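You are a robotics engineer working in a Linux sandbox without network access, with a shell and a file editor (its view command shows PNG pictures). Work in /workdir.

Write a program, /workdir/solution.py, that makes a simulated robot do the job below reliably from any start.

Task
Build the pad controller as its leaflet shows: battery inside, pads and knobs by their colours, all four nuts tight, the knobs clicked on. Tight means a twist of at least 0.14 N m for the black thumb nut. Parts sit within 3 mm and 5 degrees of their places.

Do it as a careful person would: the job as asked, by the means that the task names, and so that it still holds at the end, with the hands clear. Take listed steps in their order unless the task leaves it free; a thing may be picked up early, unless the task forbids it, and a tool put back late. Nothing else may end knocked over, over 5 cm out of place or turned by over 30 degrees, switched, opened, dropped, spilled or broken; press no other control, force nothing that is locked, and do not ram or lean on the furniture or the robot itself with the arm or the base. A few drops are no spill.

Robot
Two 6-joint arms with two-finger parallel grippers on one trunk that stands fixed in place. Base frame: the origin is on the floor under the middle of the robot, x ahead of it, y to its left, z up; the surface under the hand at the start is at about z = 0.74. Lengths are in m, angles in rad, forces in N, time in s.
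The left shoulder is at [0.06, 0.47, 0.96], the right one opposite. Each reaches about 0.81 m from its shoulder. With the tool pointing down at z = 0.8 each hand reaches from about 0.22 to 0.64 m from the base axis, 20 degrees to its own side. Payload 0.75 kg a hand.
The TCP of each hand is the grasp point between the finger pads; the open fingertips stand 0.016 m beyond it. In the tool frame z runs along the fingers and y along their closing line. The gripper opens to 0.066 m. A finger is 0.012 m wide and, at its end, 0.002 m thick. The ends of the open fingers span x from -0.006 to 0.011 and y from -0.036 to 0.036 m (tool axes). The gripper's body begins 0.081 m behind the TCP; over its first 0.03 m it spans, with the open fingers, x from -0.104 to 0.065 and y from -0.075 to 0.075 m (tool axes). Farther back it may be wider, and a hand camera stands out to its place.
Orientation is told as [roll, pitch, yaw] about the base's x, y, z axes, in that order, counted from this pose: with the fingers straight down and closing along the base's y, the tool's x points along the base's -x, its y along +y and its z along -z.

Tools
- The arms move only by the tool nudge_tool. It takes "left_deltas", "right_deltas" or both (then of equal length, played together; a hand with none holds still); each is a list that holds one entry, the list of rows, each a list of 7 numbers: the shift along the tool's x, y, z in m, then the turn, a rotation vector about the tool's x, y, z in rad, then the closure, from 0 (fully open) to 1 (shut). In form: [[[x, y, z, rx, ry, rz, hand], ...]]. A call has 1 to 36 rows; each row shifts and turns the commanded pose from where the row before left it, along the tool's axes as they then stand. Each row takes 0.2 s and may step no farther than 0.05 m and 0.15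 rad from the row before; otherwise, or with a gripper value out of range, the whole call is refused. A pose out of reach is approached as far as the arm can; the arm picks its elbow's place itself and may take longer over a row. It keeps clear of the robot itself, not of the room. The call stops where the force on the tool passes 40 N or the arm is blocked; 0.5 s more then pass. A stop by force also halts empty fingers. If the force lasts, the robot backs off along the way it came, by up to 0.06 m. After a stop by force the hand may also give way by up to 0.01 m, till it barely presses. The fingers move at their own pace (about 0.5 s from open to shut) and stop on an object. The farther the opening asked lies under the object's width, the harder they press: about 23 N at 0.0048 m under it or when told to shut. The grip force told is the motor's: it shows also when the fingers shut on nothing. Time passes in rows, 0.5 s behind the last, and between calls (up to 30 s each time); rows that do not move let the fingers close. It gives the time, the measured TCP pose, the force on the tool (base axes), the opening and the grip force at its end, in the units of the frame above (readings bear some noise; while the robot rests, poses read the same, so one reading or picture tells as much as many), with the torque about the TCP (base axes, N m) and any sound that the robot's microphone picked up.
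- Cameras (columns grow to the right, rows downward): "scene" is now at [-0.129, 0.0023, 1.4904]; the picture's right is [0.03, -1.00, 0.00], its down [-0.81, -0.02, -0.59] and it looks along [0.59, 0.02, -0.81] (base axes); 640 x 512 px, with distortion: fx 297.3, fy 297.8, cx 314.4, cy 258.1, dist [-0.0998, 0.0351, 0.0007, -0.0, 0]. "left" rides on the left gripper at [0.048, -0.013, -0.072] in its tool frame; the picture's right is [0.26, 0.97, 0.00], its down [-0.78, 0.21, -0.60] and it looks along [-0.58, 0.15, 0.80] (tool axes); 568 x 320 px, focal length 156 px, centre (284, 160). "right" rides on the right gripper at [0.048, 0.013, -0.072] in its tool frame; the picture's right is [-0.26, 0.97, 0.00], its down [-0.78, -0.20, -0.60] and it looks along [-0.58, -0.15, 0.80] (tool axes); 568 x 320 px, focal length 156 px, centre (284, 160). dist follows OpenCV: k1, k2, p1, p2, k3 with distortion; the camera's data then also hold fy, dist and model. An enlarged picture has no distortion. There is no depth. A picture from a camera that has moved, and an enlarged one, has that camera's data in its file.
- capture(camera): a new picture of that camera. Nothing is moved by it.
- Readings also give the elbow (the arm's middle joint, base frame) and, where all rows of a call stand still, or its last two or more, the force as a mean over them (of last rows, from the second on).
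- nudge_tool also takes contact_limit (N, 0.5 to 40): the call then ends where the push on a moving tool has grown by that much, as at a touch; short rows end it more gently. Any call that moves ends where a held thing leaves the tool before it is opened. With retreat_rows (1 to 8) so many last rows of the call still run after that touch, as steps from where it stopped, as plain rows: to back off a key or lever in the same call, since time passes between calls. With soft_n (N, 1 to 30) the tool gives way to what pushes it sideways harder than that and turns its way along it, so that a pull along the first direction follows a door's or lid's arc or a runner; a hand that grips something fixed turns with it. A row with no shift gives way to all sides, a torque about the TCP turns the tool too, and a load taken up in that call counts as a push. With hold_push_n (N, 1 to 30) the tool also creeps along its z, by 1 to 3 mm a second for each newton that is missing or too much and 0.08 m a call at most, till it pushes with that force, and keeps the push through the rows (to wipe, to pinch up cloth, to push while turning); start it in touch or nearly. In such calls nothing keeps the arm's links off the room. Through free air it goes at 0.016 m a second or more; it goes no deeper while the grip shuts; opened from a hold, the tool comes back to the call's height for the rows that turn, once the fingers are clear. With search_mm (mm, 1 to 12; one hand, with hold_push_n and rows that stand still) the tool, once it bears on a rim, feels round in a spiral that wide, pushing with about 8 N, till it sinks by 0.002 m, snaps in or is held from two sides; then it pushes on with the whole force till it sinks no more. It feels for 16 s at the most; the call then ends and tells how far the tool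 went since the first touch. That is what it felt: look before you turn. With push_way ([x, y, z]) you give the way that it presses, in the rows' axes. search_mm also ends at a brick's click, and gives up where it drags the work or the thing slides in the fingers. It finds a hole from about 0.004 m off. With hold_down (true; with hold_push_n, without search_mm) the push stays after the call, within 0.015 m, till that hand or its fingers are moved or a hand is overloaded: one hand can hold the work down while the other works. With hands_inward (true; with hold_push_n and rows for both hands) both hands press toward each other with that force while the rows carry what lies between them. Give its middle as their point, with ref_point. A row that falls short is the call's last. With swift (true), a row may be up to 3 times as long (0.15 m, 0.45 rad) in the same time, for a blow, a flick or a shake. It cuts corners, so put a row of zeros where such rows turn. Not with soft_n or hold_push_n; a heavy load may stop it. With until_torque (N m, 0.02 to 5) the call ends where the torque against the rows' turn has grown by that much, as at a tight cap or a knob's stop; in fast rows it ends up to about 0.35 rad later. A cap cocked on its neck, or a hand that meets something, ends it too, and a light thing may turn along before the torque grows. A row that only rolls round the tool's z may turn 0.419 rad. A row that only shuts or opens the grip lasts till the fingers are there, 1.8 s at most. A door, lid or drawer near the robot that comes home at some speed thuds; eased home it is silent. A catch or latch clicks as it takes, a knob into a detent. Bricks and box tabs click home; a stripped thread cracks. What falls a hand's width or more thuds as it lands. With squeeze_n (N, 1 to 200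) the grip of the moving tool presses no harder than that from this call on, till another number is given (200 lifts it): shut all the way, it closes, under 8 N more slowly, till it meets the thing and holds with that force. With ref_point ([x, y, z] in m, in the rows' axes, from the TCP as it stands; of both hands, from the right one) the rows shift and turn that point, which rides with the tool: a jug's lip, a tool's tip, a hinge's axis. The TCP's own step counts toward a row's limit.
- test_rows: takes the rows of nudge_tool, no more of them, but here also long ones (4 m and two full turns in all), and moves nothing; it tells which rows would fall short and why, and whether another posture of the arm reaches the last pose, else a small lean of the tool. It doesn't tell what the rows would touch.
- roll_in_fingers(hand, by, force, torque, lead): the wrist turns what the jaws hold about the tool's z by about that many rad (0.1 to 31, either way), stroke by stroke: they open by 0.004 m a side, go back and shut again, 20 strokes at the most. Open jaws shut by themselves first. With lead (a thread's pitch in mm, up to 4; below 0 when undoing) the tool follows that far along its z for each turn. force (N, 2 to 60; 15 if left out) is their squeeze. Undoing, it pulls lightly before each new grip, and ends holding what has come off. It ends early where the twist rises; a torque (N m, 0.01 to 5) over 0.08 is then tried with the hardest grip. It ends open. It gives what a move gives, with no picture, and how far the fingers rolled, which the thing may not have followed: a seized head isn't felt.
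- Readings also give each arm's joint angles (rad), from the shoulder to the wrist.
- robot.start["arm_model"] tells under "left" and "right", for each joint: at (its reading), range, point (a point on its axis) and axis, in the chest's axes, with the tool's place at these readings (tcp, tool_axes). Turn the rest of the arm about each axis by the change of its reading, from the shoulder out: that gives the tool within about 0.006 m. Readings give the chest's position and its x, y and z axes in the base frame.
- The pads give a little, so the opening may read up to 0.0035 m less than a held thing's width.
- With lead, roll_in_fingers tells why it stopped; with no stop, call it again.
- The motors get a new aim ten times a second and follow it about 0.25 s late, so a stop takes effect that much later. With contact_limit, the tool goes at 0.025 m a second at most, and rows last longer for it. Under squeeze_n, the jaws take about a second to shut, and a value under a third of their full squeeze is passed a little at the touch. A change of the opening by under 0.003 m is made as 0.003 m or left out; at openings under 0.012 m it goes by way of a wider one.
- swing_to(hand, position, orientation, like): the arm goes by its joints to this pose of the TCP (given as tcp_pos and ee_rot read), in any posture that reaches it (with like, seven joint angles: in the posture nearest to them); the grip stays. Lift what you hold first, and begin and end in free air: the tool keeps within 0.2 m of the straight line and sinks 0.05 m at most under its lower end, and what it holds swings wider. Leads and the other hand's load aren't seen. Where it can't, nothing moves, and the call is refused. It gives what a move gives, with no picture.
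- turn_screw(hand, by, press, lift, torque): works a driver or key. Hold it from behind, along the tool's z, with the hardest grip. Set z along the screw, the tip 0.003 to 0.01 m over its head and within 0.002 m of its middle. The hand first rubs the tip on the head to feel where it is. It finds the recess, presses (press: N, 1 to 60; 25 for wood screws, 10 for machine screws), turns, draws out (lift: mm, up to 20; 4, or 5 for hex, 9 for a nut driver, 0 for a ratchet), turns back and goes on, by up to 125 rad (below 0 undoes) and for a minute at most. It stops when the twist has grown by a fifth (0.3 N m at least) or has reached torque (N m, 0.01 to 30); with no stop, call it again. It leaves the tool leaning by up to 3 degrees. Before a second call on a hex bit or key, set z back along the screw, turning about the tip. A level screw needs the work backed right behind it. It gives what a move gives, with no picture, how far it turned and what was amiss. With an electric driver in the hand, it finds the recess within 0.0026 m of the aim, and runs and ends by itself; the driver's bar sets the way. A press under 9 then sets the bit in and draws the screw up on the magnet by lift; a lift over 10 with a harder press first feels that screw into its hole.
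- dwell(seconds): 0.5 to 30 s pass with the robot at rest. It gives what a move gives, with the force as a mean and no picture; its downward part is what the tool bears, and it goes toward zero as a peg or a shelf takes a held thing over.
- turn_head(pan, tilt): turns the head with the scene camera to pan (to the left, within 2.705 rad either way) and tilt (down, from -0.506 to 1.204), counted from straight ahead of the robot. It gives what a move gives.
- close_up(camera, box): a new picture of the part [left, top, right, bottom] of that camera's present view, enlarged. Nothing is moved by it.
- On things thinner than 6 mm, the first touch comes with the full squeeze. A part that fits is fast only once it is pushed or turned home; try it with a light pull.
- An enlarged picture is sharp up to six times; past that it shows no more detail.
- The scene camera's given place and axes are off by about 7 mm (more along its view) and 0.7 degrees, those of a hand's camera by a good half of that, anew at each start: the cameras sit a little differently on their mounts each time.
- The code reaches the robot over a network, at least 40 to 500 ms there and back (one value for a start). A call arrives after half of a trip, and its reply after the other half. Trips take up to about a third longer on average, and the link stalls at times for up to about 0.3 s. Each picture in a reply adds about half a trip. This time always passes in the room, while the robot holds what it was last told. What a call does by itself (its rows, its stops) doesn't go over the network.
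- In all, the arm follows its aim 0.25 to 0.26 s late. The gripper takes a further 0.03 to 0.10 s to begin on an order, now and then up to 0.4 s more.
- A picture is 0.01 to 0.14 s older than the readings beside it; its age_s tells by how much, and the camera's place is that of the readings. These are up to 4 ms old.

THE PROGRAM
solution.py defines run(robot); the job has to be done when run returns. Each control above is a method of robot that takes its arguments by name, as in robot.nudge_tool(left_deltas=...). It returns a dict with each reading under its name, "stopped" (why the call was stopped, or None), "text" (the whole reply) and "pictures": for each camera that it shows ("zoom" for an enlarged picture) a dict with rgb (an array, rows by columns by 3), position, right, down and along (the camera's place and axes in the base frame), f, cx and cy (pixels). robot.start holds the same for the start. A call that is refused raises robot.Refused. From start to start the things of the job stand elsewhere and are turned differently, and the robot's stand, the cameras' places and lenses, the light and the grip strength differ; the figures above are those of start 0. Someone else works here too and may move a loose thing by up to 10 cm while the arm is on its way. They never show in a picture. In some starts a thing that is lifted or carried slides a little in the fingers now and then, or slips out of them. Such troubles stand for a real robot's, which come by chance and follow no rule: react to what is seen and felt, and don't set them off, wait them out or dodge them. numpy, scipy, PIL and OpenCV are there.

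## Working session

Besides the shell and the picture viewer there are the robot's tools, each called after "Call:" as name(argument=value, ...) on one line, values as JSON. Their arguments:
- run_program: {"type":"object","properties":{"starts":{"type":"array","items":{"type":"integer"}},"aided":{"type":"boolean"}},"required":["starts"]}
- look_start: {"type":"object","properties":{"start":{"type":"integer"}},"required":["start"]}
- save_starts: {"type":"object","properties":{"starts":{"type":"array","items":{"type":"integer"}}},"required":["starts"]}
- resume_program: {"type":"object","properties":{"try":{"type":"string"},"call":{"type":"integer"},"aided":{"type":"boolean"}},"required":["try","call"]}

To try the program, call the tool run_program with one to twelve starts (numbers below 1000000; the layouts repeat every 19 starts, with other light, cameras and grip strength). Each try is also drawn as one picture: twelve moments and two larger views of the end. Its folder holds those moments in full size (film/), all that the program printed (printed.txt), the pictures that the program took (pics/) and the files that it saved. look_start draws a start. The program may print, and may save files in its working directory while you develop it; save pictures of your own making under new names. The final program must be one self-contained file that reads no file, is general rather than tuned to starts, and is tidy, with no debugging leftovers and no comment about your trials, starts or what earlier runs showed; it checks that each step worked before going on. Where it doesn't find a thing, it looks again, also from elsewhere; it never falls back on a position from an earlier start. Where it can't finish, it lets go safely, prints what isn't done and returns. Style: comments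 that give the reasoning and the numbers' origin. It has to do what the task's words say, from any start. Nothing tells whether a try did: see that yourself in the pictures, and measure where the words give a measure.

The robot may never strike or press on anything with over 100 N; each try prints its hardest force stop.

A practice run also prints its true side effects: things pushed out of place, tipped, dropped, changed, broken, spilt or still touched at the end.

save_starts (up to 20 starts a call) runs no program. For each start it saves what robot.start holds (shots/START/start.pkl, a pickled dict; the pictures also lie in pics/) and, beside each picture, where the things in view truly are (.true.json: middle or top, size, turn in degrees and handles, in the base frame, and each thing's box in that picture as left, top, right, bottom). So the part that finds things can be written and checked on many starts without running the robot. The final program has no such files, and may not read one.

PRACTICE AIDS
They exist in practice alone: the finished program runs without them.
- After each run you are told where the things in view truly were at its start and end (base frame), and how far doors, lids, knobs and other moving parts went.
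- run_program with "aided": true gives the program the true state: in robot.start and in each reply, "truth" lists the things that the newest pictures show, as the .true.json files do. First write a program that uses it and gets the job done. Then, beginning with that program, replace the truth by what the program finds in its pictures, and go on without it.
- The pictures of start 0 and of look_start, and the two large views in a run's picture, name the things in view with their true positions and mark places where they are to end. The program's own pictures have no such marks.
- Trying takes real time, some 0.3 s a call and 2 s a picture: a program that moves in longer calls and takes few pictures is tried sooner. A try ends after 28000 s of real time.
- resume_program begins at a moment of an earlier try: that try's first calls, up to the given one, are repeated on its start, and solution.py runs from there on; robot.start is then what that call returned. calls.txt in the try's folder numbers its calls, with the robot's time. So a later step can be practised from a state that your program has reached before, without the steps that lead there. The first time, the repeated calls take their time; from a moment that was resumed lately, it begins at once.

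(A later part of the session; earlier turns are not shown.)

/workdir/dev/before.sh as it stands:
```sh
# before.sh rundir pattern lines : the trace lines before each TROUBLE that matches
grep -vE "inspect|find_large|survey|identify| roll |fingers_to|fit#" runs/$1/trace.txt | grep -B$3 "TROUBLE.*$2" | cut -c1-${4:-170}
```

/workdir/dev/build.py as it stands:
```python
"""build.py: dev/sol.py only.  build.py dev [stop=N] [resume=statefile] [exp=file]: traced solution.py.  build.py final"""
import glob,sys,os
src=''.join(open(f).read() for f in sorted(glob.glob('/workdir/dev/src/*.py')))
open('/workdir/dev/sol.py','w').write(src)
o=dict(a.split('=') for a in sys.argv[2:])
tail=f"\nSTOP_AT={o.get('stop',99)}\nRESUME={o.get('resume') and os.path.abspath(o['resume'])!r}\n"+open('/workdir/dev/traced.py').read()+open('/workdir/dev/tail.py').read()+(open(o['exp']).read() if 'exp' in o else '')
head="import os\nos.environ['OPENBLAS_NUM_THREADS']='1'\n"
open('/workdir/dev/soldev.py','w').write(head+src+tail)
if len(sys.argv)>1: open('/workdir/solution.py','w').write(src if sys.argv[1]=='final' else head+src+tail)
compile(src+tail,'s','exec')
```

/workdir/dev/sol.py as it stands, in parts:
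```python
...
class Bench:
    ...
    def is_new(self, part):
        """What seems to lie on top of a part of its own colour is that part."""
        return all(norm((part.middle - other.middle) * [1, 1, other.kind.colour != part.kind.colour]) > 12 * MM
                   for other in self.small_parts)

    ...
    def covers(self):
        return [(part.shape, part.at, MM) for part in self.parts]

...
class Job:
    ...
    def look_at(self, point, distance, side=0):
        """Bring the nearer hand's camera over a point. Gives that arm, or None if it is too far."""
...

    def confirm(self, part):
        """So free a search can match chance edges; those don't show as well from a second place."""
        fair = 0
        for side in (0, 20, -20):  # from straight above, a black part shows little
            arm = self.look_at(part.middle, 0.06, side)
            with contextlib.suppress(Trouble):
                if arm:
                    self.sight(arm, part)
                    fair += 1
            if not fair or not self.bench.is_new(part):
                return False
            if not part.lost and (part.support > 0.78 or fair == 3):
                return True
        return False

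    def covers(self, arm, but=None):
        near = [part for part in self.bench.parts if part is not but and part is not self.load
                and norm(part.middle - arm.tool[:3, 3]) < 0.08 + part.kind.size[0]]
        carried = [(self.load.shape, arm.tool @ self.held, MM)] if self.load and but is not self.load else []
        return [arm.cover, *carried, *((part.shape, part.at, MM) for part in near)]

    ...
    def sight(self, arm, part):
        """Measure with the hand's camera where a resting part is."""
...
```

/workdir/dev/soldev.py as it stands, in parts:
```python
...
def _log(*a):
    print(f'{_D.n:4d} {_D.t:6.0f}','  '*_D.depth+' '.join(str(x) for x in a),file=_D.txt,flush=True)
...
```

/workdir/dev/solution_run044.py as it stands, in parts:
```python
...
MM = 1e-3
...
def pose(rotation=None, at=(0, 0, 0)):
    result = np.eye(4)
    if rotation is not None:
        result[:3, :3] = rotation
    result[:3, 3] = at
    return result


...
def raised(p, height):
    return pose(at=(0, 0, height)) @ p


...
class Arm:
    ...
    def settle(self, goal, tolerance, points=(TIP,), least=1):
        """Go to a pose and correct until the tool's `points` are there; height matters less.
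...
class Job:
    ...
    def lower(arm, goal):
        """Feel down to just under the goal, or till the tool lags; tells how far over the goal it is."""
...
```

```bash
cd /workdir && cat > /tmp/e.py <<'E'
import sys; sys.path.insert(0,'dev'); from ed import *
cut('80_job','    def confirm(self, part):','    def covers(self, arm, but=None):','''    def confirm(self, part):
        """So free a search can match chance edges; those show neither well from a second place, nor fairly from all."""
        part.lost = True
        for side in (0, 20, -20):  # from straight above, a black part shows little
            arm = self.look_at(part.middle, 0.06, side)
            with contextlib.suppress(Trouble):
                if arm:
                    self.sight(arm, part)
            if part.lost or part.support > 0.78:
                break
        return not part.lost and self.bench.is_new(part)

''')
E
python /tmp/e.py && python dev/build.py && grep -n "def confirm" -A16 dev/sol.py | tail -8; awk 'length>120' dev/sol.py; sed -n '61,140p' dev/tail.py | cut -c1-260; cat dev/traced.py
```

```text
1831-                break
1832-        return not part.lost and self.bench.is_new(part)
1833-
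1834-    def covers(self, arm, but=None):
1835-        near = [part for part in self.bench.parts if part is not but and part is not self.load
1836-                and norm(part.middle - arm.tool[:3, 3]) < 0.08 + part.kind.size[0]]
1837-        carried = [(self.load.shape, arm.tool @ self.held, MM)] if self.load and but is not self.load else []
1838-        return [arm.cover, *carried, *((part.shape, part.at, MM) for part in near)]
_fit=fit
def fit(view,shape,guess,covariance,covers=(),*a,**k):
    r=_fit(view,shape,guess,covariance,covers,*a,**k)
    fr=sys._getframe(1); who=fr.f_code.co_qualname
    if 'try_small' not in who and 'identify' not in who:
        o=Outline(view,shape,r.at,covers,700)
        pickle.dump((view.pic,who,r.support,o.pixels.astype('f4'),view.at,guess,covariance,r.at),_D.fits); _D.fits.flush()
        _log(f'  fit#{view.pic} {who.split(".")[-1]} s{r.support:.2f} L{r.length*1e3:.0f} d{twist_between(guess,r.at)/np.r_[[MM]*3,[DEG]*3]}')
    return r
_vi=View.__init__
def _vinit(s,*a): _vi(s,*a); s.pic=_D.pic
View.__init__=_vinit
for _n in 'calibrate pick set_down mount put_aside hunt let_go look_round'.split()+TRACE_IN: _trace(Job,_n,enter=True)
for _n in TRACE_OUT: _trace(Job,_n)
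_trace(Job,'sight',lambda s,a,p,*r:_p(p.at)+' '+_true(p)); _trace(Job,'sight_load',_held)
_lo=Job.lower; Job.lower=lambda s,*a:_lo(*a) if _lo.__code__.co_varnames[0]!='self' else _lo(s,*a)
_trace(Job,'lower',lambda s,a,*r:f'F{a.force} tool{_p(a.tool)}'); _trace(Job,'is_seated',lambda s,a,p,*r:_p(p.at)+' '+_true(p))
_trace(Arm,'push',lambda s,*a:f'F{s.force} tool{_p(s.tool)}'); _trace(Arm,'roll',lambda s,*a:f'Tz {s.torque[2]:.2f} gap {s.gap*1e3:.1f} tool{_p(s.tool)}'); _trace(Arm,'settle'); _trace(Arm,'fingers_to',lambda s,*a:f'gap {s.gap*1e3:.1f} tool{_p(s.tool)}')
_trace(Arm,'learn_fingers'); _trace(Arm,'learn_joints')
for _n in ('next_move','working_place','by_way_of'): _trace(Planner,_n)
_trace(Bench,'survey',lambda s,*a:'; '.join(_s(p) for p in s.parts),enter=True)
def _kn(k): return str(k) if k.proper is k else f'{k}/{k.size[2]*1e3:.0f}'
_KINDS={_kn(k):k for k in [CASE,BOARD,PLATE,BATTERY,NUT,*PADS.values(),*KNOBS.values(),*TOPPLED]}
_trace(Bench,'identify')
class _P(pickle.Pickler):
    def persistent_id(s,o):
        if isinstance(o,_Rec): return 'robot'
        if isinstance(o,Kind): return 'k:'+_kn(o)
        if isinstance(o,Shape): return 's:'+next((n for n,k in _KINDS.items() if k.shape is o),'case')
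        if isinstance(o,type) and globals().get(o.__name__) is o: return 'c:'+o.__name__
class _U(pickle.Unpickler):
    def persistent_load(s,i): return _D.robot if i=='robot' else _KINDS[i[2:]] if i[0]=='k' else _KINDS[i[2:]].shape if i[0]=='s' else globals()[i[2:]]
def _restore(path):
    job=Job.__new__(Job); job.__dict__.update(_U(open(path,'rb')).load())
    old=job.bench.slots; job.bench.slots=leaflet()
    for a,b in zip(old,job.bench.slots):
        b.__dict__.update({k:v for k,v in a.__dict__.items() if k in('filled','done')})
        if b.filled is not None: b.filled=b.at; b.done=b.done or not b.kind.round
    for arm in job.arms: arm.__dict__.setdefault('snaps',0); arm.__dict__.setdefault('command',arm.command_for(arm.aim))
    for p in job.bench.parts: p.__dict__.setdefault('origin',p.at)
    job.bench.__dict__.setdefault('missed',collections.defaultdict(list,{k:[v] for k,v in job.bench.__dict__.get('last_seen',{}).items()}))
    s=job.bench.slots[0]; d=s.done; job.bench.fill(s,s.filled); s.done=d; return job
class _Stop(Exception): pass
_step=Job.step
def _saving_step(self):
    k=self.bench.slots.index(self.bench.to_do[0]) if self.bench.to_do else 20; _log('STEP',k,self.bench.to_do and _s(self.bench.to_do[0]))
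    with open(f'state_{_D.n:04d}_slot{k}.pkl','wb') as f: _P(f).dump(self.__dict__)
    if k>=STOP_AT: raise _Stop()
    return _step(self)
Job.step=_saving_step
_run=run
def run(robot):
    _D.txt=open('trace.txt','w'); _D.fits=open('fits.pkl','wb'); _D.keys=set(robot.start); _D.robot=robot=_Rec(robot); t=time.time()
    try:
        if RESUME:
            _D.n=int(os.path.basename(RESUME).split('_')[1]); job=_restore(RESUME)
            (globals().get('experiment') or Job.build)(job)
        else: _run(robot)
    except _Stop: pass
    except Exception: _log(traceback.format_exc()); print(traceback.format_exc()[-700:])
    print(f'calls {_D.n} pics {_D.pic} real {time.time()-t:.0f} cpu {time.process_time():.0f}')
TRACE_IN=['seat','bed_in','tow_case','tighten','click','run_down']; TRACE_OUT=['check_unmoved','touch','gauge','nip','holds_fast']
```

```bash
cd /workdir && cat > dev/exp/tipdrop.py <<'E'

# ---- experiment: let some nuts and knobs go on their pin's tip, to exercise the recovery
import zlib
_rng=np.random.default_rng(zlib.crc32(os.path.basename(os.getcwd()).encode()))
_todo={11+int(_rng.integers(0,2)),13+int(_rng.integers(0,2)),15+int(_rng.integers(0,5))}
_seat=Job.seat
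def _tipping(job,arm,slot,goal):
    k=job.bench.slots.index(slot)
    if k not in _todo: return _seat(job,arm,slot,goal)
    _todo.discard(k)
    while True:
        a=_rng.uniform(0,2*np.pi); d=np.array([np.cos(a),np.sin(a),0])
        if d[0]>-0.2: break   # not toward the bench's edge
    goal=pose(at=d*3.8*MM)@goal
    arm.settle(raised(goal,slot.entry+0.003),0.8*MM); job.lower(arm,raised(goal,slot.let_go))
    _log('DROP',slot.kind,d); return True
Job.seat=_tipping
E
python dev/build.py dev exp=dev/exp/tipdrop.py
```

```text
(no output)
```

Call:
run_program(starts=[232,221,240,241,242,243,244,245,246,250], aided=true)

```text
start 232: the program ran to its end; ended at 2539 s after 1912 calls; force stops 0; side effects: none; picture: runs/046_start232/film.png
truly, at the start (base frame, m): pad controller case middle [0.64, -0.105, 0.765], turned -90.0 degrees; block battery middle [0.508, -0.144, 0.748], turned 33.0 degrees; green circuit board middle [0.702, 0.161, 0.767], turned 98.0 degrees; red drum pad middle [0.458, -0.007, 0.747], turned -81.0 degrees; yellow drum pad middle [0.503, 0.077, 0.747], turned 22.0 degrees; green drum pad middle [0.404, 0.273, 0.747], turned 88.0 degrees; blue drum pad middle [0.474, 0.137, 0.747], turned -69.0 degrees; blue drum pad middle [0.406, 0.016, 0.747], turned -9.0 degrees; red drum pad middle [0.399, 0.129, 0.747], turned 74.0 degrees; yellow drum pad middle [0.412, 0.206, 0.747], turned 57.0 degrees; green drum pad middle [0.584, 0.074, 0.747], turned -12.0 degrees; white face plate middle [0.631, -0.352, 0.759], turned -90.0 degrees; black thumb nut middle [0.537, -0.071, 0.747], turned 5.0 degrees; black thumb nut middle [0.493, -0.211, 0.747], turned 86.0 degrees; black thumb nut middle [0.463, -0.283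, 0.747], turned -149.0 degrees; black thumb nut middle [0.502, -0.337, 0.747], turned 170.0 degrees
truly, at the end (base frame, m): pad controller case middle [0.415, -0.006, 0.765], turned 90.0 degrees; green circuit board middle [0.415, -0.006, 0.779], turned 89.0 degrees; red drum pad middle [0.412, -0.059, 0.777], turned 89.0 degrees; yellow drum pad middle [0.412, -0.023, 0.777], turned -1.0 degrees; green drum pad middle [0.457, 0.048, 0.777], turned 180.0 degrees; blue drum pad middle [0.456, -0.06, 0.777], turned 179.0 degrees; blue drum pad middle [0.413, 0.049, 0.777], turned 90.0 degrees; red drum pad middle [0.457, -0.024, 0.777], turned 90.0 degrees; yellow drum pad middle [0.457, 0.012, 0.777], turned 89.0 degrees; green drum pad middle [0.413, 0.013, 0.777], turned -91.0 degrees; white face plate middle [0.415, -0.005, 0.778], turned 90.0 degrees; black thumb nut middle [0.356, -0.091, 0.786], turned 50.0 degrees; black thumb nut middle [0.358, 0.081, 0.786], turned 74.0 degrees; black thumb nut middle [0.472, -0.092, 0.786], turned -148.0 degrees; black thumb nut middle [0.474, 0.08, 0.786], turned -124.0 degrees; small orange knob middle [0.371, 0.053, 0.788], turned 63.0 degrees
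Trouble: the nut is not at its place.
Trouble: the nut is not at its place.
Trouble: the black knob is not at its place.
The pad controller is built.
calls 1912 pics 425 real 2890 cpu 106

start 221: the program ran to its end; ended at 1845 s after 1522 calls; force stops 0; side effects: none; picture: runs/046_start221/film.png
truly, at the start (base frame, m): pad controller case middle [0.552, -0.002, 0.765], turned -90.0 degrees; block battery middle [0.357, 0.074, 0.748], turned -161.0 degrees; green circuit board middle [0.374, 0.375, 0.762], turned 87.0 degrees; red drum pad middle [0.462, 0.187, 0.747], turned 165.0 degrees; yellow drum pad middle [0.334, 0.242, 0.747], turned 81.0 degrees; blue drum pad middle [0.444, 0.235, 0.747], turned -84.0 degrees; blue drum pad middle [0.371, 0.187, 0.747], turned -163.0 degrees; red drum pad middle [0.315, 0.178, 0.747], turned 82.0 degrees; green drum pad middle [0.433, 0.05, 0.747], turned 21.0 degrees; white face plate middle [0.575, -0.258, 0.759], turned -95.0 degrees; black thumb nut middle [0.345, -0.123, 0.747], turned -49.0 degrees; black thumb nut middle [0.357, -0.019, 0.747], turned 73.0 degrees; black thumb nut middle [0.443, -0.161, 0.747], turned -22.0 degrees; black thumb nut middle [0.397, -0.239, 0.747], turned -83.0 degrees; small orange knob middle [0.431, -0.03, 0.748], turned -65.0 degrees; small black knob middle [0.361, -0.335, 0.748], turned -145.0 degrees
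truly, at the end (base frame, m): pad controller case middle [0.368, -0.006, 0.765], turned 176.0 degrees; block battery middle [0.367, -0.005, 0.755], turned 176.0 degrees; green circuit board middle [0.368, -0.006, 0.779], turned 176.0 degrees; red drum pad middle [0.389, 0.035, 0.777], turned 176.0 degrees; yellow drum pad middle [0.386, -0.009, 0.777], turned -4.0 degrees; green drum pad middle [0.317, 0.04, 0.777], turned 86.0 degrees; blue drum pad middle [0.425, 0.033, 0.777], turned -94.0 degrees; blue drum pad middle [0.314, -0.004, 0.777], turned 176.0 degrees; red drum pad middle [0.422, -0.011, 0.777], turned -5.0 degrees; yellow drum pad middle [0.353, 0.038, 0.777], turned -4.0 degrees; green drum pad middle [0.35, -0.007, 0.777], turned -4.0 degrees; white face plate middle [0.368, -0.005, 0.778], turned 176.0 degrees; black thumb nut middle [0.457, 0.047, 0.786], turned -128.0 degrees; black thumb nut middle [0.286, 0.058, 0.786], turned 85.0 degrees; black thumb nut middle [0.278, -0.058, 0.786], turned 147.0 degrees; black thumb nut middle [0.45, -0.069, 0.786], turned -103.0 degrees
Trouble: the nut is not at its place.
The pad controller is built.
calls 1522 pics 334 real 2243 cpu 75

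start 240: the program ran to its end; ended at 2229 s after 1763 calls; force stops 0; side effects: none; picture: runs/046_start240/film.png
truly, at the start (base frame, m): pad controller case middle [0.552, -0.002, 0.765], turned -90.0 degrees; block battery middle [0.357, 0.074, 0.748], turned -161.0 degrees; green circuit board middle [0.374, 0.375, 0.762], turned 87.0 degrees; red drum pad middle [0.462, 0.187, 0.747], turned 165.0 degrees; yellow drum pad middle [0.333, 0.242, 0.747], turned 81.0 degrees; blue drum pad middle [0.444, 0.235, 0.747], turned -84.0 degrees; blue drum pad middle [0.371, 0.188, 0.747], turned -163.0 degrees; red drum pad middle [0.315, 0.179, 0.747], turned 82.0 degrees; green drum pad middle [0.433, 0.05, 0.747], turned 21.0 degrees; white face plate middle [0.575, -0.257, 0.759], turned -95.0 degrees; black thumb nut middle [0.345, -0.122, 0.747], turned -49.0 degrees; black thumb nut middle [0.357, -0.019, 0.747], turned 73.0 degrees; black thumb nut middle [0.443, -0.161, 0.747], turned -22.0 degrees; black thumb nut middle [0.397, -0.239, 0.747], turned -83.0 degrees; small orange knob middle [0.431, -0.03, 0.748], turned -65.0 degrees; small black knob middle [0.361, -0.335, 0.748], turned -145.0 degrees
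truly, at the end (base frame, m): pad controller case middle [0.358, -0.039, 0.765], turned -80.0 degrees; block battery middle [0.359, -0.04, 0.756], turned -80.0 degrees; green circuit board middle [0.358, -0.038, 0.779], turned -80.0 degrees; red drum pad middle [0.351, 0.016, 0.777], turned 100.0 degrees; yellow drum pad middle [0.32, -0.063, 0.777], turned -80.0 degrees; green drum pad middle [0.363, -0.055, 0.777], turned 101.0 degrees; blue drum pad middle [0.308, 0.007, 0.777], turned -79.0 degrees; blue drum pad middle [0.37, -0.091, 0.777], turned -79.0 degrees; red drum pad middle [0.313, -0.028, 0.777], turned 10.0 degrees; yellow drum pad middle [0.357, -0.02, 0.777], turned 100.0 degrees; green drum pad middle [0.326, -0.099, 0.777], turned 100.0 degrees; white face plate middle [0.359, -0.039, 0.778], turned -80.0 degrees; black thumb nut middle [0.317, -0.134, 0.786], turned -111.0 degrees; black thumb nut middle [0.286, 0.036, 0.786], turned 86.0 degrees; black thumb nut middle [0.4, 0.056, 0.786], turned 175.0 degrees; black thumb nut middle [0.431, -0.113, 0.786], turned -94.0 degrees
Trouble: the orange knob is not where it was.
Trouble: the nut is not at its place.
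Trouble: the nut is not at its place.
Trouble: the orange knob is not at its place.
Trouble: there is no room to stand the orange knob up.
Trouble: there is no room to stand the orange knob up.
Trouble: there is no room to stand the orange knob up.
Trouble: there is no room to stand the orange knob up.
Trouble: there is no room to stand the orange knob up.
Trouble: there is no room to stand the orange knob up.
Trouble: there is no room to stand the orange knob up.
Trouble: there is no room to stand the orange knob up.
Trouble: there is no room to stand the orange knob up.
Trouble: there is no room to stand the orange knob up.
Trouble: there is no room to stand the orange knob up.
Not done: orange knob
calls 1763 pics 480 real 2740 cpu 331

start 241: the program ran to its end; ended at 1874 s after 1132 calls; force stops 0; side effects: pb nut3 on the floor; picture: runs/046_start241/film.png
truly, at the start (base frame, m): pad controller case middle [0.583, 0.032, 0.765], turned 90.0 degrees; block battery middle [0.397, 0.059, 0.748], turned -142.0 degrees; green circuit board middle [0.636, 0.282, 0.769], turned -142.0 degrees; red drum pad middle [0.386, 0.158, 0.747], turned -104.0 degrees; yellow drum pad middle [0.335, -0.01, 0.747], turned -72.0 degrees; green drum pad middle [0.335, 0.327, 0.747], turned -107.0 degrees; blue drum pad middle [0.396, 0.209, 0.747], turned 159.0 degrees; blue drum pad middle [0.336, 0.154, 0.747], turned -5.0 degrees; red drum pad middle [0.333, 0.226, 0.747], turned -23.0 degrees; yellow drum pad middle [0.449, 0.289, 0.747], turned -109.0 degrees; green drum pad middle [0.402, -0.004, 0.747], turned -151.0 degrees; white face plate middle [0.602, -0.278, 0.759], turned -95.0 degrees; black thumb nut middle [0.472, -0.028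, 0.747], turned 166.0 degrees; black thumb nut middle [0.392, -0.125, 0.747], turned -151.0 degrees; black thumb nut middle [0.297, -0.096, 0.747], turned -167.0 degrees; black thumb nut middle [0.482, -0.252, 0.747], turned -28.0 degrees
truly, at the end (base frame, m): pad controller case middle [0.344, 0.007, 0.765], turned 90.0 degrees; block battery middle [0.344, 0.007, 0.755], turned 90.0 degrees; green circuit board middle [0.343, 0.008, 0.779], turned 90.0 degrees; red drum pad middle [0.341, -0.046, 0.777], turned -90.0 degrees; yellow drum pad middle [0.341, -0.01, 0.777], turned -89.0 degrees; green drum pad middle [0.385, 0.062, 0.777], turned 0.0 degrees; blue drum pad middle [0.341, 0.061, 0.777], turned -180.0 degrees; blue drum pad middle [0.386, -0.046, 0.777], turned 90.0 degrees; red drum pad middle [0.386, -0.01, 0.777], turned -89.0 degrees; yellow drum pad middle [0.385, 0.026, 0.777], turned -180.0 degrees; green drum pad middle [0.341, 0.026, 0.777], turned 91.0 degrees; white face plate middle [0.344, 0.007, 0.778], turned 90.0 degrees; black thumb nut middle [0.401, 0.094, 0.786], turned -117.0 degrees; black thumb nut middle [0.285, 0.093, 0.786], turned -143.0 degrees; black thumb nut middle [0.402, -0.078, 0.786], turned 148.0 degrees; small orange knob middle [0.415, -0.245, 0.748], turned -161.0 degrees
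Trouble: the fingers closed to 0 mm on the plate.
Trouble: the nut is not at its place.
Trouble: no nut is to be seen.
Trouble: no nut is to be seen.
Not done: nut, orange knob, black knob, purple knob, black knob, orange knob
calls 1132 pics 290 real 2295 cpu 440

start 242: the program ran to its end; ended at 2184 s after 1730 calls; force stops 0; side effects: none; picture: runs/046_start242/film.png
truly, at the start (base frame, m): pad controller case middle [0.572, 0.012, 0.765], turned -90.0 degrees; block battery middle [0.432, -0.003, 0.748], turned 102.0 degrees; green circuit board middle [0.568, 0.338, 0.761], turned 20.0 degrees; red drum pad middle [0.423, 0.163, 0.747], turned 10.0 degrees; yellow drum pad middle [0.319, 0.153, 0.747], turned -126.0 degrees; green drum pad middle [0.281, 0.341, 0.747], turned 79.0 degrees; blue drum pad middle [0.448, 0.117, 0.747], turned 100.0 degrees; blue drum pad middle [0.285, 0.239, 0.747], turned 85.0 degrees; red drum pad middle [0.356, 0.226, 0.747], turned -116.0 degrees; yellow drum pad middle [0.372, 0.314, 0.747], turned -92.0 degrees; green drum pad middle [0.455, 0.057, 0.747], turned 166.0 degrees; white face plate middle [0.577, -0.26, 0.759], turned -86.0 degrees; black thumb nut middle [0.459, -0.072, 0.747], turned -30.0 degrees; black thumb nut middle [0.414, -0.091, 0.747], turned 39.0 degrees; black thumb nut middle [0.38, -0.194, 0.747], turned 154.0 degrees; black thumb nut middle [0.423, -0.339, 0.747], turned 29.0 degrees
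truly, at the end (base frame, m): pad controller case middle [0.363, 0.005, 0.765], turned 177.0 degrees; block battery middle [0.362, 0.005, 0.757], turned 178.0 degrees; green circuit board middle [0.362, 0.004, 0.779], turned 177.0 degrees; red drum pad middle [0.416, 0.0, 0.777], turned -4.0 degrees; yellow drum pad middle [0.38, 0.001, 0.777], turned 177.0 degrees; green drum pad middle [0.31, 0.05, 0.777], turned -93.0 degrees; blue drum pad middle [0.308, 0.006, 0.777], turned 86.0 degrees; blue drum pad middle [0.418, 0.043, 0.777], turned -3.0 degrees; red drum pad middle [0.382, 0.045, 0.777], turned -94.0 degrees; yellow drum pad middle [0.346, 0.048, 0.777], turned -94.0 degrees; green drum pad middle [0.343, 0.003, 0.777], turned 177.0 degrees; white face plate middle [0.363, 0.005, 0.778], turned 177.0 degrees; black thumb nut middle [0.452, 0.058, 0.786], turned -77.0 degrees; black thumb nut middle [0.274, -0.049, 0.786], turned 40.0 degrees; black thumb nut middle [0.28, 0.067, 0.786], turned -17.0 degrees; black thumb nut middle [0.445, -0.058, 0.786], turned -179.0 degrees
Trouble: the nut is not at its place.
Trouble: the nut is not at its place.
Trouble: the purple knob is not where it was.
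The pad controller is built.
calls 1730 pics 415 real 2487 cpu 113

start 243: the program ran to its end; ended at 1890 s after 1591 calls; force stops 11, the hardest at 45 N; side effects: none; picture: runs/046_start243/film.png
truly, at the start (base frame, m): pad controller case middle [0.494, 0.006, 0.765], turned 2.0 degrees; block battery middle [0.347, -0.094, 0.748], turned -98.0 degrees; green circuit board middle [0.517, 0.316, 0.751], turned 64.0 degrees; red drum pad middle [0.445, 0.156, 0.747], turned -168.0 degrees; yellow drum pad middle [0.321, -0.021, 0.747], turned -113.0 degrees; green drum pad middle [0.333, 0.266, 0.747], turned 44.0 degrees; blue drum pad middle [0.373, 0.203, 0.747], turned 177.0 degrees; blue drum pad middle [0.323, 0.112, 0.747], turned -66.0 degrees; red drum pad middle [0.32, 0.198, 0.747], turned -112.0 degrees; yellow drum pad middle [0.388, 0.251, 0.747], turned -90.0 degrees; green drum pad middle [0.32, 0.05, 0.747], turned -134.0 degrees; white face plate middle [0.575, -0.285, 0.759], turned -77.0 degrees; black thumb nut middle [0.505, -0.138, 0.747], turned -96.0 degrees; black thumb nut middle [0.442, -0.104, 0.747], turned -48.0 degrees; black thumb nut middle [0.418, -0.163, 0.747], turned 65.0 degrees; black thumb nut middle [0.317, -0.273, 0.747], turned -96.0 degrees
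truly, at the end (base frame, m): pad controller case middle [0.376, -0.016, 0.765], turned 100.0 degrees; block battery middle [0.377, -0.015, 0.756], turned 100.0 degrees; green circuit board middle [0.376, -0.017, 0.779], turned 100.0 degrees; red drum pad middle [0.383, -0.071, 0.777], turned 100.0 degrees; yellow drum pad middle [0.377, -0.036, 0.777], turned -170.0 degrees; green drum pad middle [0.408, 0.043, 0.777], turned -170.0 degrees; blue drum pad middle [0.365, 0.036, 0.777], turned -170.0 degrees; blue drum pad middle [0.426, -0.063, 0.777], turned 10.0 degrees; red drum pad middle [0.42, -0.027, 0.777], turned 100.0 degrees; yellow drum pad middle [0.414, 0.008, 0.777], turned 10.0 degrees; green drum pad middle [0.371, 0.0, 0.777], turned -80.0 degrees; white face plate middle [0.376, -0.017, 0.778], turned 100.0 degrees; black thumb nut middle [0.419, 0.078, 0.786], turned 144.0 degrees; black thumb nut middle [0.334, -0.111, 0.786], turned -68.0 degrees; black thumb nut middle [0.305, 0.059, 0.786], turned 48.0 degrees; black thumb nut middle [0.448, -0.091, 0.786], turned -106.0 degrees
Trouble: the nut is not at its place.
Trouble: the orange knob doesn't go in.
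Trouble: the right arm stopped in row 1 (right hand): the force on the tool passed its limit at 45 N (the readings are from after the stop).
Trouble: the right arm stopped in row 1 (right hand): the force on the tool passed its limit at 40 N (the readings are from after the stop).
Trouble: the right arm stopped in row 1 (right hand): the force on the tool passed its limit at 40 N (the readings are from after the stop).
Trouble: the right arm stopped in row 1 (right hand): the force on the tool passed its limit at 40 N (the readings are from after the stop).
Trouble: the right arm stopped in row 1 (right hand): the force on the tool passed its limit at 40 N (the readings are from after the stop).
Trouble: the right arm stopped in row 1 (right hand): the force on the tool passed its limit at 40 N (the readings are from after the stop).
Trouble: the right arm stopped in row 1 (right hand): the force on the tool passed its limit at 44 N (the readings are from after the stop).
Trouble: the right arm stopped in row 1 (right hand): the force on the tool passed its limit at 45 N (the readings are from after the stop).
Trouble: the right arm stopped in row 1 (right hand): the force on the tool passed its limit at 40 N (the readings are from after the stop).
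Trouble: the right arm stopped in row 1 (right hand): the force on the tool passed its limit at 41 N (the readings are from after the stop).
Trouble: the right arm stopped in row 1 (right hand): the force on the tool passed its limit at 40 N (the readings are from after the stop).
Trouble: the orange knob is not where it was.
Not done: orange knob, black knob, purple knob, black knob, orange knob
calls 1591 pics 341 real 2424 cpu 81

start 244: the program ran to its end; ended at 2092 s after 1688 calls; force stops 0; side effects: none; picture: runs/046_start244/film.png
truly, at the start (base frame, m): pad controller case middle [0.585, 0.036, 0.765], turned -79.0 degrees; block battery middle [0.375, 0.16, 0.748], turned 118.0 degrees; green circuit board middle [0.556, 0.324, 0.768], turned 139.0 degrees; red drum pad middle [0.46, 0.159, 0.747], turned 157.0 degrees; yellow drum pad middle [0.29, 0.082, 0.747], turned 174.0 degrees; green drum pad middle [0.284, 0.345, 0.747], turned 115.0 degrees; blue drum pad middle [0.388, 0.244, 0.747], turned 141.0 degrees; blue drum pad middle [0.368, 0.093, 0.747], turned -147.0 degrees; red drum pad middle [0.283, 0.203, 0.747], turned -88.0 degrees; yellow drum pad middle [0.318, 0.271, 0.747], turned 121.0 degrees; green drum pad middle [0.458, 0.053, 0.747], turned -156.0 degrees; white face plate middle [0.599, -0.262, 0.759], turned -91.0 degrees; black thumb nut middle [0.419, -0.029, 0.747], turned -4.0 degrees; black thumb nut middle [0.486, -0.207, 0.747], turned -17.0 degrees; black thumb nut middle [0.381, -0.1, 0.747], turned 108.0 degrees; black thumb nut middle [0.409, -0.201, 0.747], turned -63.0 degrees
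truly, at the end (base frame, m): pad controller case middle [0.357, 0.008, 0.765], turned -179.0 degrees; block battery middle [0.356, 0.009, 0.756], turned -179.0 degrees; green circuit board middle [0.358, 0.009, 0.779], turned -179.0 degrees; red drum pad middle [0.411, 0.008, 0.777], turned -178.0 degrees; yellow drum pad middle [0.375, 0.007, 0.777], turned -178.0 degrees; green drum pad middle [0.303, 0.049, 0.777], turned 1.0 degrees; blue drum pad middle [0.41, 0.052, 0.777], turned 90.0 degrees; blue drum pad middle [0.304, 0.005, 0.777], turned -178.0 degrees; red drum pad middle [0.374, 0.051, 0.777], turned 2.0 degrees; yellow drum pad middle [0.338, 0.05, 0.777], turned -89.0 degrees; green drum pad middle [0.339, 0.006, 0.777], turned -179.0 degrees; white face plate middle [0.358, 0.008, 0.778], turned -179.0 degrees; black thumb nut middle [0.27, 0.064, 0.786], turned -121.0 degrees; black thumb nut middle [0.444, -0.048, 0.786], turned -149.0 degrees; black thumb nut middle [0.442, 0.068, 0.786], turned 22.0 degrees; black thumb nut middle [0.273, -0.052, 0.786], turned -87.0 degrees
Trouble: the nut is not at its place.
Trouble: the left arm stopped in row 1 (left hand): the held thing left the tool.
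Trouble: the nut has come off.
Trouble: the purple knob is not at its place.
The pad controller is built.
calls 1688 pics 401 real 2444 cpu 126

start 245: the program ran to its end; ended at 2824 s after 1840 calls; force stops 5, the hardest at 59 N; side effects: none; picture: runs/046_start245/film.png
truly, at the start (base frame, m): pad controller case middle [0.553, 0.072, 0.765], turned 13.0 degrees; block battery middle [0.406, 0.092, 0.748], turned 83.0 degrees; green circuit board middle [0.496, 0.324, 0.768], turned 155.0 degrees; red drum pad middle [0.449, 0.257, 0.747], turned 150.0 degrees; yellow drum pad middle [0.323, 0.125, 0.747], turned 88.0 degrees; green drum pad middle [0.308, 0.378, 0.747], turned 75.0 degrees; blue drum pad middle [0.397, 0.313, 0.747], turned -93.0 degrees; blue drum pad middle [0.328, 0.207, 0.747], turned -139.0 degrees; red drum pad middle [0.301, 0.31, 0.747], turned -119.0 degrees; green drum pad middle [0.387, 0.173, 0.747], turned -112.0 degrees; white face plate middle [0.549, -0.239, 0.759], turned -93.0 degrees; black thumb nut middle [0.503, -0.069, 0.747], turned -69.0 degrees; black thumb nut middle [0.393, -0.052, 0.747], turned -59.0 degrees; black thumb nut middle [0.39, -0.17, 0.747], turned 123.0 degrees; black thumb nut middle [0.392, -0.246, 0.747], turned -177.0 degrees; small orange knob middle [0.308, 0.006, 0.748], turned -148.0 degrees
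truly, at the end (base frame, m): pad controller case middle [0.346, -0.012, 0.765], turned -91.0 degrees; block battery middle [0.346, -0.013, 0.756], turned -91.0 degrees; green circuit board middle [0.345, -0.012, 0.779], turned -92.0 degrees; red drum pad middle [0.304, 0.007, 0.777], turned 88.0 degrees; yellow drum pad middle [0.303, -0.03, 0.777], turned 88.0 degrees; green drum pad middle [0.347, -0.03, 0.777], turned -92.0 degrees; blue drum pad middle [0.305, 0.043, 0.777], turned -92.0 degrees; blue drum pad middle [0.345, -0.067, 0.777], turned -92.0 degrees; red drum pad middle [0.349, 0.042, 0.777], turned -2.0 degrees; yellow drum pad middle [0.348, 0.006, 0.777], turned -2.0 degrees; green drum pad middle [0.302, -0.065, 0.777], turned -92.0 degrees; white face plate middle [0.345, -0.012, 0.778], turned -91.0 degrees; black thumb nut middle [0.289, 0.075, 0.786], turned -25.0 degrees; black thumb nut middle [0.405, 0.072, 0.786], turned -6.0 degrees; black thumb nut middle [0.402, -0.099, 0.786], turned 110.0 degrees; black thumb nut middle [0.286, -0.097, 0.786], turned -32.0 degrees
Trouble: the green pad is not at its place.
Trouble: the nut is not where it was.
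Trouble: the nut is not at its place.
Trouble: the nut is not at its place.
Trouble: the nut is not where it was.
Trouble: the right arm stopped in row 2 (right hand): the force on the tool passed its limit at 59 N (the readings are from after the stop).
Trouble: the right arm stopped in row 1 (right hand): the force on the tool passed its limit at 49 N (the readings are from after the stop).
Trouble: the right arm stopped in row 1 (right hand): the force on the tool passed its limit at 54 N (the readings are from after the stop).
Trouble: the right arm stopped in row 1 (right hand): the force on the tool passed its limit at 43 N (the readings are from after the stop).
Trouble: the black knob is not where it was.
The pad controller is built.
calls 1840 pics 452 real 3230 cpu 183

start 246: the program ran to its end; ended at 2087 s after 1675 calls; force stops 0; side effects: none; picture: runs/046_start246/film.png
truly, at the start (base frame, m): pad controller case middle [0.557, -0.021, 0.765], turned -87.0 degrees; block battery middle [0.377, 0.027, 0.748], turned 166.0 degrees; green circuit board middle [0.506, 0.275, 0.768], turned 12.0 degrees; red drum pad middle [0.47, 0.141, 0.747], turned 93.0 degrees; yellow drum pad middle [0.38, 0.097, 0.747], turned 101.0 degrees; green drum pad middle [0.297, 0.308, 0.747], turned -108.0 degrees; blue drum pad middle [0.339, 0.242, 0.747], turned 30.0 degrees; blue drum pad middle [0.296, 0.162, 0.747], turned -80.0 degrees; red drum pad middle [0.29, 0.247, 0.747], turned 81.0 degrees; yellow drum pad middle [0.353, 0.336, 0.747], turned 12.0 degrees; green drum pad middle [0.439, 0.062, 0.747], turned -178.0 degrees; white face plate middle [0.553, -0.253, 0.759], turned -94.0 degrees; black thumb nut middle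 [0.41, -0.019, 0.747], turned 102.0 degrees; black thumb nut middle [0.397, -0.148, 0.747], turned -139.0 degrees; black thumb nut middle [0.385, -0.192, 0.747], turned -84.0 degrees; black thumb nut middle [0.377, -0.276, 0.747], turned -48.0 degrees
truly, at the end (base frame, m): pad controller case middle [0.35, 0.002, 0.765], turned -90.0 degrees; block battery middle [0.349, 0.002, 0.755], turned -90.0 degrees; green circuit board middle [0.351, 0.002, 0.779], turned -90.0 degrees; red drum pad middle [0.309, 0.021, 0.777], turned 90.0 degrees; yellow drum pad middle [0.308, -0.015, 0.777], turned 89.0 degrees; green drum pad middle [0.352, -0.016, 0.777], turned 90.0 degrees; blue drum pad middle [0.31, 0.057, 0.777], turned 0.0 degrees; blue drum pad middle [0.353, -0.051, 0.777], turned -1.0 degrees; red drum pad middle [0.353, 0.057, 0.777], turned 89.0 degrees; yellow drum pad middle [0.353, 0.021, 0.777], turned 0.0 degrees; green drum pad middle [0.308, -0.052, 0.777], turned 179.0 degrees; white face plate middle [0.351, 0.002, 0.778], turned -90.0 degrees; black thumb nut middle [0.292, -0.084, 0.786], turned -30.0 degrees; black thumb nut middle [0.293, 0.088, 0.786], turned -156.0 degrees; black thumb nut middle [0.408, -0.084, 0.786], turned -99.0 degrees; black thumb nut middle [0.409, 0.088, 0.786], turned -113.0 degrees
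Trouble: the nut is not at its place.
Trouble: the nut is not at its place.
Trouble: the orange knob is not where it was.
Trouble: the orange knob is not where it was.
The pad controller is built.
calls 1675 pics 407 real 2343 cpu 110

start 250: the program ran to its end; ended at 2746 s after 1791 calls; force stops 0; side effects: none; picture: runs/046_start250/film.png
truly, at the start (base frame, m): pad controller case middle [0.615, 0.136, 0.765], turned -96.0 degrees; block battery middle [0.392, 0.111, 0.748], turned 138.0 degrees; green circuit board middle [0.553, 0.393, 0.768], turned -56.0 degrees; red drum pad middle [0.374, 0.297, 0.747], turned -64.0 degrees; yellow drum pad middle [0.467, 0.144, 0.747], turned -143.0 degrees; green drum pad middle [0.445, 0.442, 0.747], turned -77.0 degrees; blue drum pad middle [0.448, 0.295, 0.747], turned -103.0 degrees; blue drum pad middle [0.387, 0.407, 0.747], turned 117.0 degrees; red drum pad middle [0.395, 0.349, 0.747], turned 33.0 degrees; green drum pad middle [0.409, 0.208, 0.747], turned -65.0 degrees; white face plate middle [0.617, -0.116, 0.759], turned -89.0 degrees; black thumb nut middle [0.489, 0.005, 0.747], turned -5.0 degrees; black thumb nut middle [0.473, 0.074, 0.747], turned 107.0 degrees; black thumb nut middle [0.434, -0.076, 0.747], turned -129.0 degrees; black thumb nut middle [0.475, -0.252, 0.747], turned -31.0 degrees; small orange knob middle [0.386, -0.029, 0.748], turned -133.0 degrees
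truly, at the end (base frame, m): pad controller case middle [0.381, -0.061, 0.765], turned 94.0 degrees; block battery middle [0.381, -0.06, 0.755], turned 94.0 degrees; green circuit board middle [0.382, -0.06, 0.779], turned 94.0 degrees; red drum pad middle [0.383, -0.114, 0.777], turned 3.0 degrees; yellow drum pad middle [0.381, -0.078, 0.777], turned 94.0 degrees; green drum pad middle [0.421, -0.003, 0.777], turned 3.0 degrees; blue drum pad middle [0.427, -0.111, 0.777], turned -176.0 degrees; blue drum pad middle [0.376, -0.007, 0.777], turned -176.0 degrees; red drum pad middle [0.425, -0.075, 0.777], turned 94.0 degrees; yellow drum pad middle [0.422, -0.04, 0.777], turned -86.0 degrees; green drum pad middle [0.378, -0.042, 0.777], turned 4.0 degrees; white face plate middle [0.381, -0.06, 0.778], turned 94.0 degrees; black thumb nut middle [0.444, -0.143, 0.786], turned -64.0 degrees; black thumb nut middle [0.318, 0.022, 0.786], turned 82.0 degrees; black thumb nut middle [0.328, -0.15, 0.786], turned -143.0 degrees; black thumb nut middle [0.434, 0.029, 0.786], turned -146.0 degrees
Trouble: the plate is not at its place.
Trouble: the nut is not at its place.
Trouble: the nut is not at its place.
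Trouble: the black knob is not at its place.
The pad controller is built.
calls 1791 pics 418 real 2901 cpu 117
```

```bash
cd /workdir && python dev/build.py final && for s in 240 243 245; do cp -r runs/046_start$s keep/; done; grep -vE "inspect|find_large|identify| roll |fingers_to|fit#|settle" runs/046_start243/trace.txt | sed -n '/DROP orange/,$p' | cut -c1-185 | awk 'NR<=22 || /TROUBLE|let_go|set_down/' | head -50
```

```text
1257   1575   DROP orange knob [0.6 0.8 0. ]
1262   1580   sight right case(378.8 -19.7 -0.9 y99.1 t0.2) = None (378.8 -19.6 -0.8 y99.2 t0.1) true-est [-3.8  1.6  0.2] y99.0 t0  
1263   1580   is_seated right orange knob(346.8 -80.8 48.3 y-80.7 t0.3) (343.6 -84.0 41.0 y-80.8 t0.1) = False (349.5 -90.6 39.0 y-81.0 t17.9)   
1263   1580 next_move orange knob(349.5 -90.6 39.0 y-81.0 t17.9) (343.6 -84.0 38.7 y99.2 t0.1) True = move right c0.8 lean-10 at[0.7 0.  4.4] gy0 ->(343.6 -84.0 38.7 y-80.8 t0.1) True  
1263   1580 > pick orange knob(349.5 -90.6 39.0 y-81.0 t17.9) move right c0.8 lean-10 at[0.7 0.  4.4] gy0 ->(343.6 -84.0 38.7 y-80.8 t0.1)
1265   1583   sight right orange knob(349.5 -90.6 39.0 y-81.0 t17.9) = None (351.9 -95.4 39.5 y-79.8 t28.7)   
1278   1595   sight_load right = None held tip-in-part [2.7 0.2 7.8] up-in-tool [-36.5   4.4] gap 13.7   
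1278   1595 > mount right slot orange knob [-58.  45.] (-58.0 45.0 -700.6 y180.0 t0.0)
1280   1598   sight right case(378.8 -19.6 -0.8 y99.2 t0.1) = None (378.9 -19.0 -1.4 y99.3 t0.3) true-est [-3.8  1.   0.8] y99.0 t0  
1281   1598   sight_load right = None held tip-in-part [2.7 0.2 7.8] up-in-tool [-36.5   4.4] gap 13.7   
1281   1598   > seat right slot orange knob [-58.  45.] (341.9 -80.1 60.7 y-81.3 t36.9)
1288   1606     lower right (341.9 -80.1 63.0 y-81.3 t36.9) = 7.19 F[-0.5  1.   6.9] tool(342.2 -79.0 70.2 y-81.2 t36.8) [3 calls] 
1292   1609     lower right (341.9 -80.1 63.0 y-81.3 t36.9) = 6.79 F[-1.9 -3.6  8.2] tool(342.0 -78.9 69.8 y-81.4 t36.8) [3 calls] 
1296   1613     lower right (341.9 -80.1 63.0 y-81.3 t36.9) = 6.19 F[1.4 2.4 8.1] tool(341.9 -78.5 69.2 y-81.4 t36.6) [3 calls] 
1297   1613     sight_load right = None held tip-in-part [2.6 0.2 7.7] up-in-tool [-36.5   4.5] gap 13.7   
1299   1615   sight right case(378.9 -19.0 -1.4 y99.3 t0.3) = None (378.8 -19.0 -1.2 y99.3 t0.3) true-est [-3.7  1.   0.6] y99.0 t0  
1300   1615   sight_load right = None held tip-in-part [3.7 0.2 7.5] up-in-tool [-40.3   5.3] gap 13.7   
1300   1615   > seat right slot orange knob [-58.  45.] (341.6 -80.1 60.2 y-81.7 t40.8)
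1309   1624     lower right (341.6 -80.1 62.5 y-81.7 t40.8) = 7.92 F[-3.2 -4.3  6.7] tool(341.8 -78.6 70.4 y-82.0 t40.7) [3 calls] 
1313   1628     lower right (341.6 -80.1 62.5 y-81.7 t40.8) = 7.21 F[-0.3  0.   4.6] tool(341.8 -78.6 69.7 y-82.0 t40.4) [3 calls] 
1317   1631     lower right (341.6 -80.1 62.5 y-81.7 t40.8) = 7.71 F[-2.1 -2.9  7.9] tool(342.0 -79.3 70.2 y-82.0 t40.5) [3 calls] 
1318   1631     sight_load right = None held tip-in-part [3.6 0.1 7.4] up-in-tool [-40.3   5.4] gap 13.7   
1486   1778   TROUBLE mount the orange knob doesn't go in
1486   1778 > let_go 
1487   1780   > set_down right (309.8 -171.6 -0.4 y-90.0 t0.1)
1489   1782     TROUBLE sight_load the orange knob is not in the fingers as it should be
1494   1787 > let_go 
1495   1789   > set_down right (309.8 -171.6 -0.4 y-90.0 t0.1)
1497   1790     TROUBLE sight_load the orange knob is not in the fingers as it should be
1501   1795 > let_go 
1502   1796   > set_down right (309.8 -171.6 -0.4 y-90.0 t0.1)
1504   1798     TROUBLE sight_load the orange knob is not in the fingers as it should be
1509   1803 > let_go 
1510   1804   > set_down right (309.8 -171.6 -0.4 y-90.0 t0.1)
1516   1811 > let_go 
1517   1812   > set_down right (309.8 -171.6 -0.4 y-90.0 t0.1)
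1524   1819 > let_go 
1525   1820   > set_down right (309.8 -171.6 -0.4 y-90.0 t0.1)
1530   1825 > let_go 
1531   1827   > set_down right (309.8 -171.6 -0.4 y-90.0 t0.1)
1538   1834 > let_go 
1539   1835   > set_down right (309.8 -171.6 -0.4 y-90.0 t0.1)
1546   1842 > let_go 
1547   1843   > set_down right (309.8 -171.6 -0.4 y-90.0 t0.1)
1553   1849 > let_go 
1554   1850   > set_down right (309.8 -171.6 -0.4 y-90.0 t0.1)
1560   1856 > let_go 
1561   1858   > set_down right (309.8 -171.6 -0.4 y-90.0 t0.1)
1563   1859     TROUBLE sight_load the orange knob is not in the fingers as it should be
1568   1865 > let_go 
```

```bash
cd /workdir && sh dev/before.sh 046_start245 "59 N" 16 200; grep -n "TROUBLE\|!!" runs/046_start245/trace.txt | cut -c1-150 | tail -22
```

```text
1112   1720 STEP 14 slot nut [-86.  58.]
1112   1720 by_way_of nut/21(318.4 -131.8 0.9 y-130.1 t0.0) (529.2 -80.0 5.9 y0.0 t72.0) False = move right c36.0 lean-10 at[-0.7  0.   7.2] gy180 ->(340.0 -180.0 0.0 y-30.0 t0.0)   [1.9 cpu]
1112   1720 next_move nut/21(318.4 -131.8 0.9 y-130.1 t0.0) (529.2 -80.0 5.9 y0.0 t72.0) False = move right c36.0 lean-10 at[-0.7  0.   7.2] gy180 ->(340.0 -180.0 0.0 y-30.0 t0.0) False   [2.3 cpu]
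1112   1720 > pick nut/21(318.4 -131.8 0.9 y-130.1 t0.0) move right c36.0 lean-10 at[-0.7  0.   7.2] gy180 ->(340.0 -180.0 0.0 y-30.0 t0.0)
1114   1729   TROUBLE sight the nut is not where it was
1114   1729 > let_go 
1116   1733   > look_round 
1122   1737 STEP 14 slot nut [-86.  58.]
1122   1737 > hunt nut
1125   1748   sight right nut/21(327.1 -139.7 0.0 y-128.4 t0.0) = None (326.2 -140.1 0.9 y-128.5 t0.1) true-est [ 5.7  6.  -0.2] y141.0 t90  
1125   1748 by_way_of nut/21(326.2 -140.1 0.9 y-128.5 t0.1) (392.0 -195.4 5.9 y150.0 t72.0) False = move right c29.6 lean-10 at[-0.7  0.   7.2] gy180 ->(380.0 -180.0 0.0 y-60.0 t0.0)   [1.1 cpu]
1125   1748 next_move nut/21(326.2 -140.1 0.9 y-128.5 t0.1) (392.0 -195.4 5.9 y150.0 t72.0) False = move right c29.6 lean-10 at[-0.7  0.   7.2] gy180 ->(380.0 -180.0 0.0 y-60.0 t0.0) False   [1.4 cpu]
1125   1748 > pick nut/21(326.2 -140.1 0.9 y-128.5 t0.1) move right c29.6 lean-10 at[-0.7  0.   7.2] gy180 ->(380.0 -180.0 0.0 y-60.0 t0.0)
1127   1752   sight right nut/21(326.2 -140.1 0.9 y-128.5 t0.1) = None (326.3 -139.7 0.9 y-129.5 t0.0) true-est [ 5.7  5.7 -0.3] y141.0 t90  
1134   1761   settle (327.5 -138.3 40.6 y50.5 t10.0) 1.80 = 2.14  [7 calls] 
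1135   1763   !! nudge_tool stopped in row 2 (right hand): the force on the tool passed its limit at 59 N (the readings are from after the stop); the commanded pose is now the measured one {}
1135   1763   TROUBLE settle the right arm stopped in row 2 (right hand): the force on the tool passed its limit at 59 N (the readings are from after the stop)
496: 519    832   TROUBLE is_seated the green pad is not at its place
581: 580    928   TROUBLE sight the nut is not where it was
764: 765   1197   TROUBLE is_seated the nut is not at its place
946: 935   1439   TROUBLE is_seated the nut is not at its place
1164:1114   1729   TROUBLE sight the nut is not where it was
1194:1135   1763   !! nudge_tool stopped in row 2 (right hand): the force on the tool passed its limit at 59 N (the readings are from after the stop);
1195:1135   1763   TROUBLE settle the right arm stopped in row 2 (right hand): the force on the tool passed its limit at 59 N (the readings are from a
1221:1148   1786   !! nudge_tool stopped in row 1 (right hand): the force on the tool passed its limit at 49 N (the readings are from after the stop);
1222:1148   1786   TROUBLE settle the right arm stopped in row 1 (right hand): the force on the tool passed its limit at 49 N (the readings are from a
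1248:1161   1809   !! nudge_tool stopped in row 1 (right hand): the force on the tool passed its limit at 54 N (the readings are from after the stop);
1249:1161   1809   TROUBLE settle the right arm stopped in row 1 (right hand): the force on the tool passed its limit at 54 N (the readings are from a
1275:1175   1834   !! nudge_tool stopped in row 1 (right hand): the force on the tool passed its limit at 43 N (the readings are from after the stop);
1276:1175   1834   TROUBLE settle the right arm stopped in row 1 (right hand): the force on the tool passed its limit at 43 N (the readings are from a
1561:1456   2261   !! nudge_tool None {'heard': 'snap'}
1592:1488   2320   TROUBLE sight the black knob is not where it was
1761:1663   2585   !! nudge_tool None {'heard': 'snap'}
1805:1724   2674   !! nudge_tool None {'heard': 'snap'}
1844:1767   2731   !! nudge_tool None {'heard': 'snap'}
1898:1831   2810   !! nudge_tool stopped in row 3 (right hand): the force on the tool passed its limit at 40 N (the readings are from after the stop);
1899:1831   2810   TROUBLE push the right arm stopped in row 3 (right hand): the force on the tool passed its limit at 40 N (the readings are from aft
```

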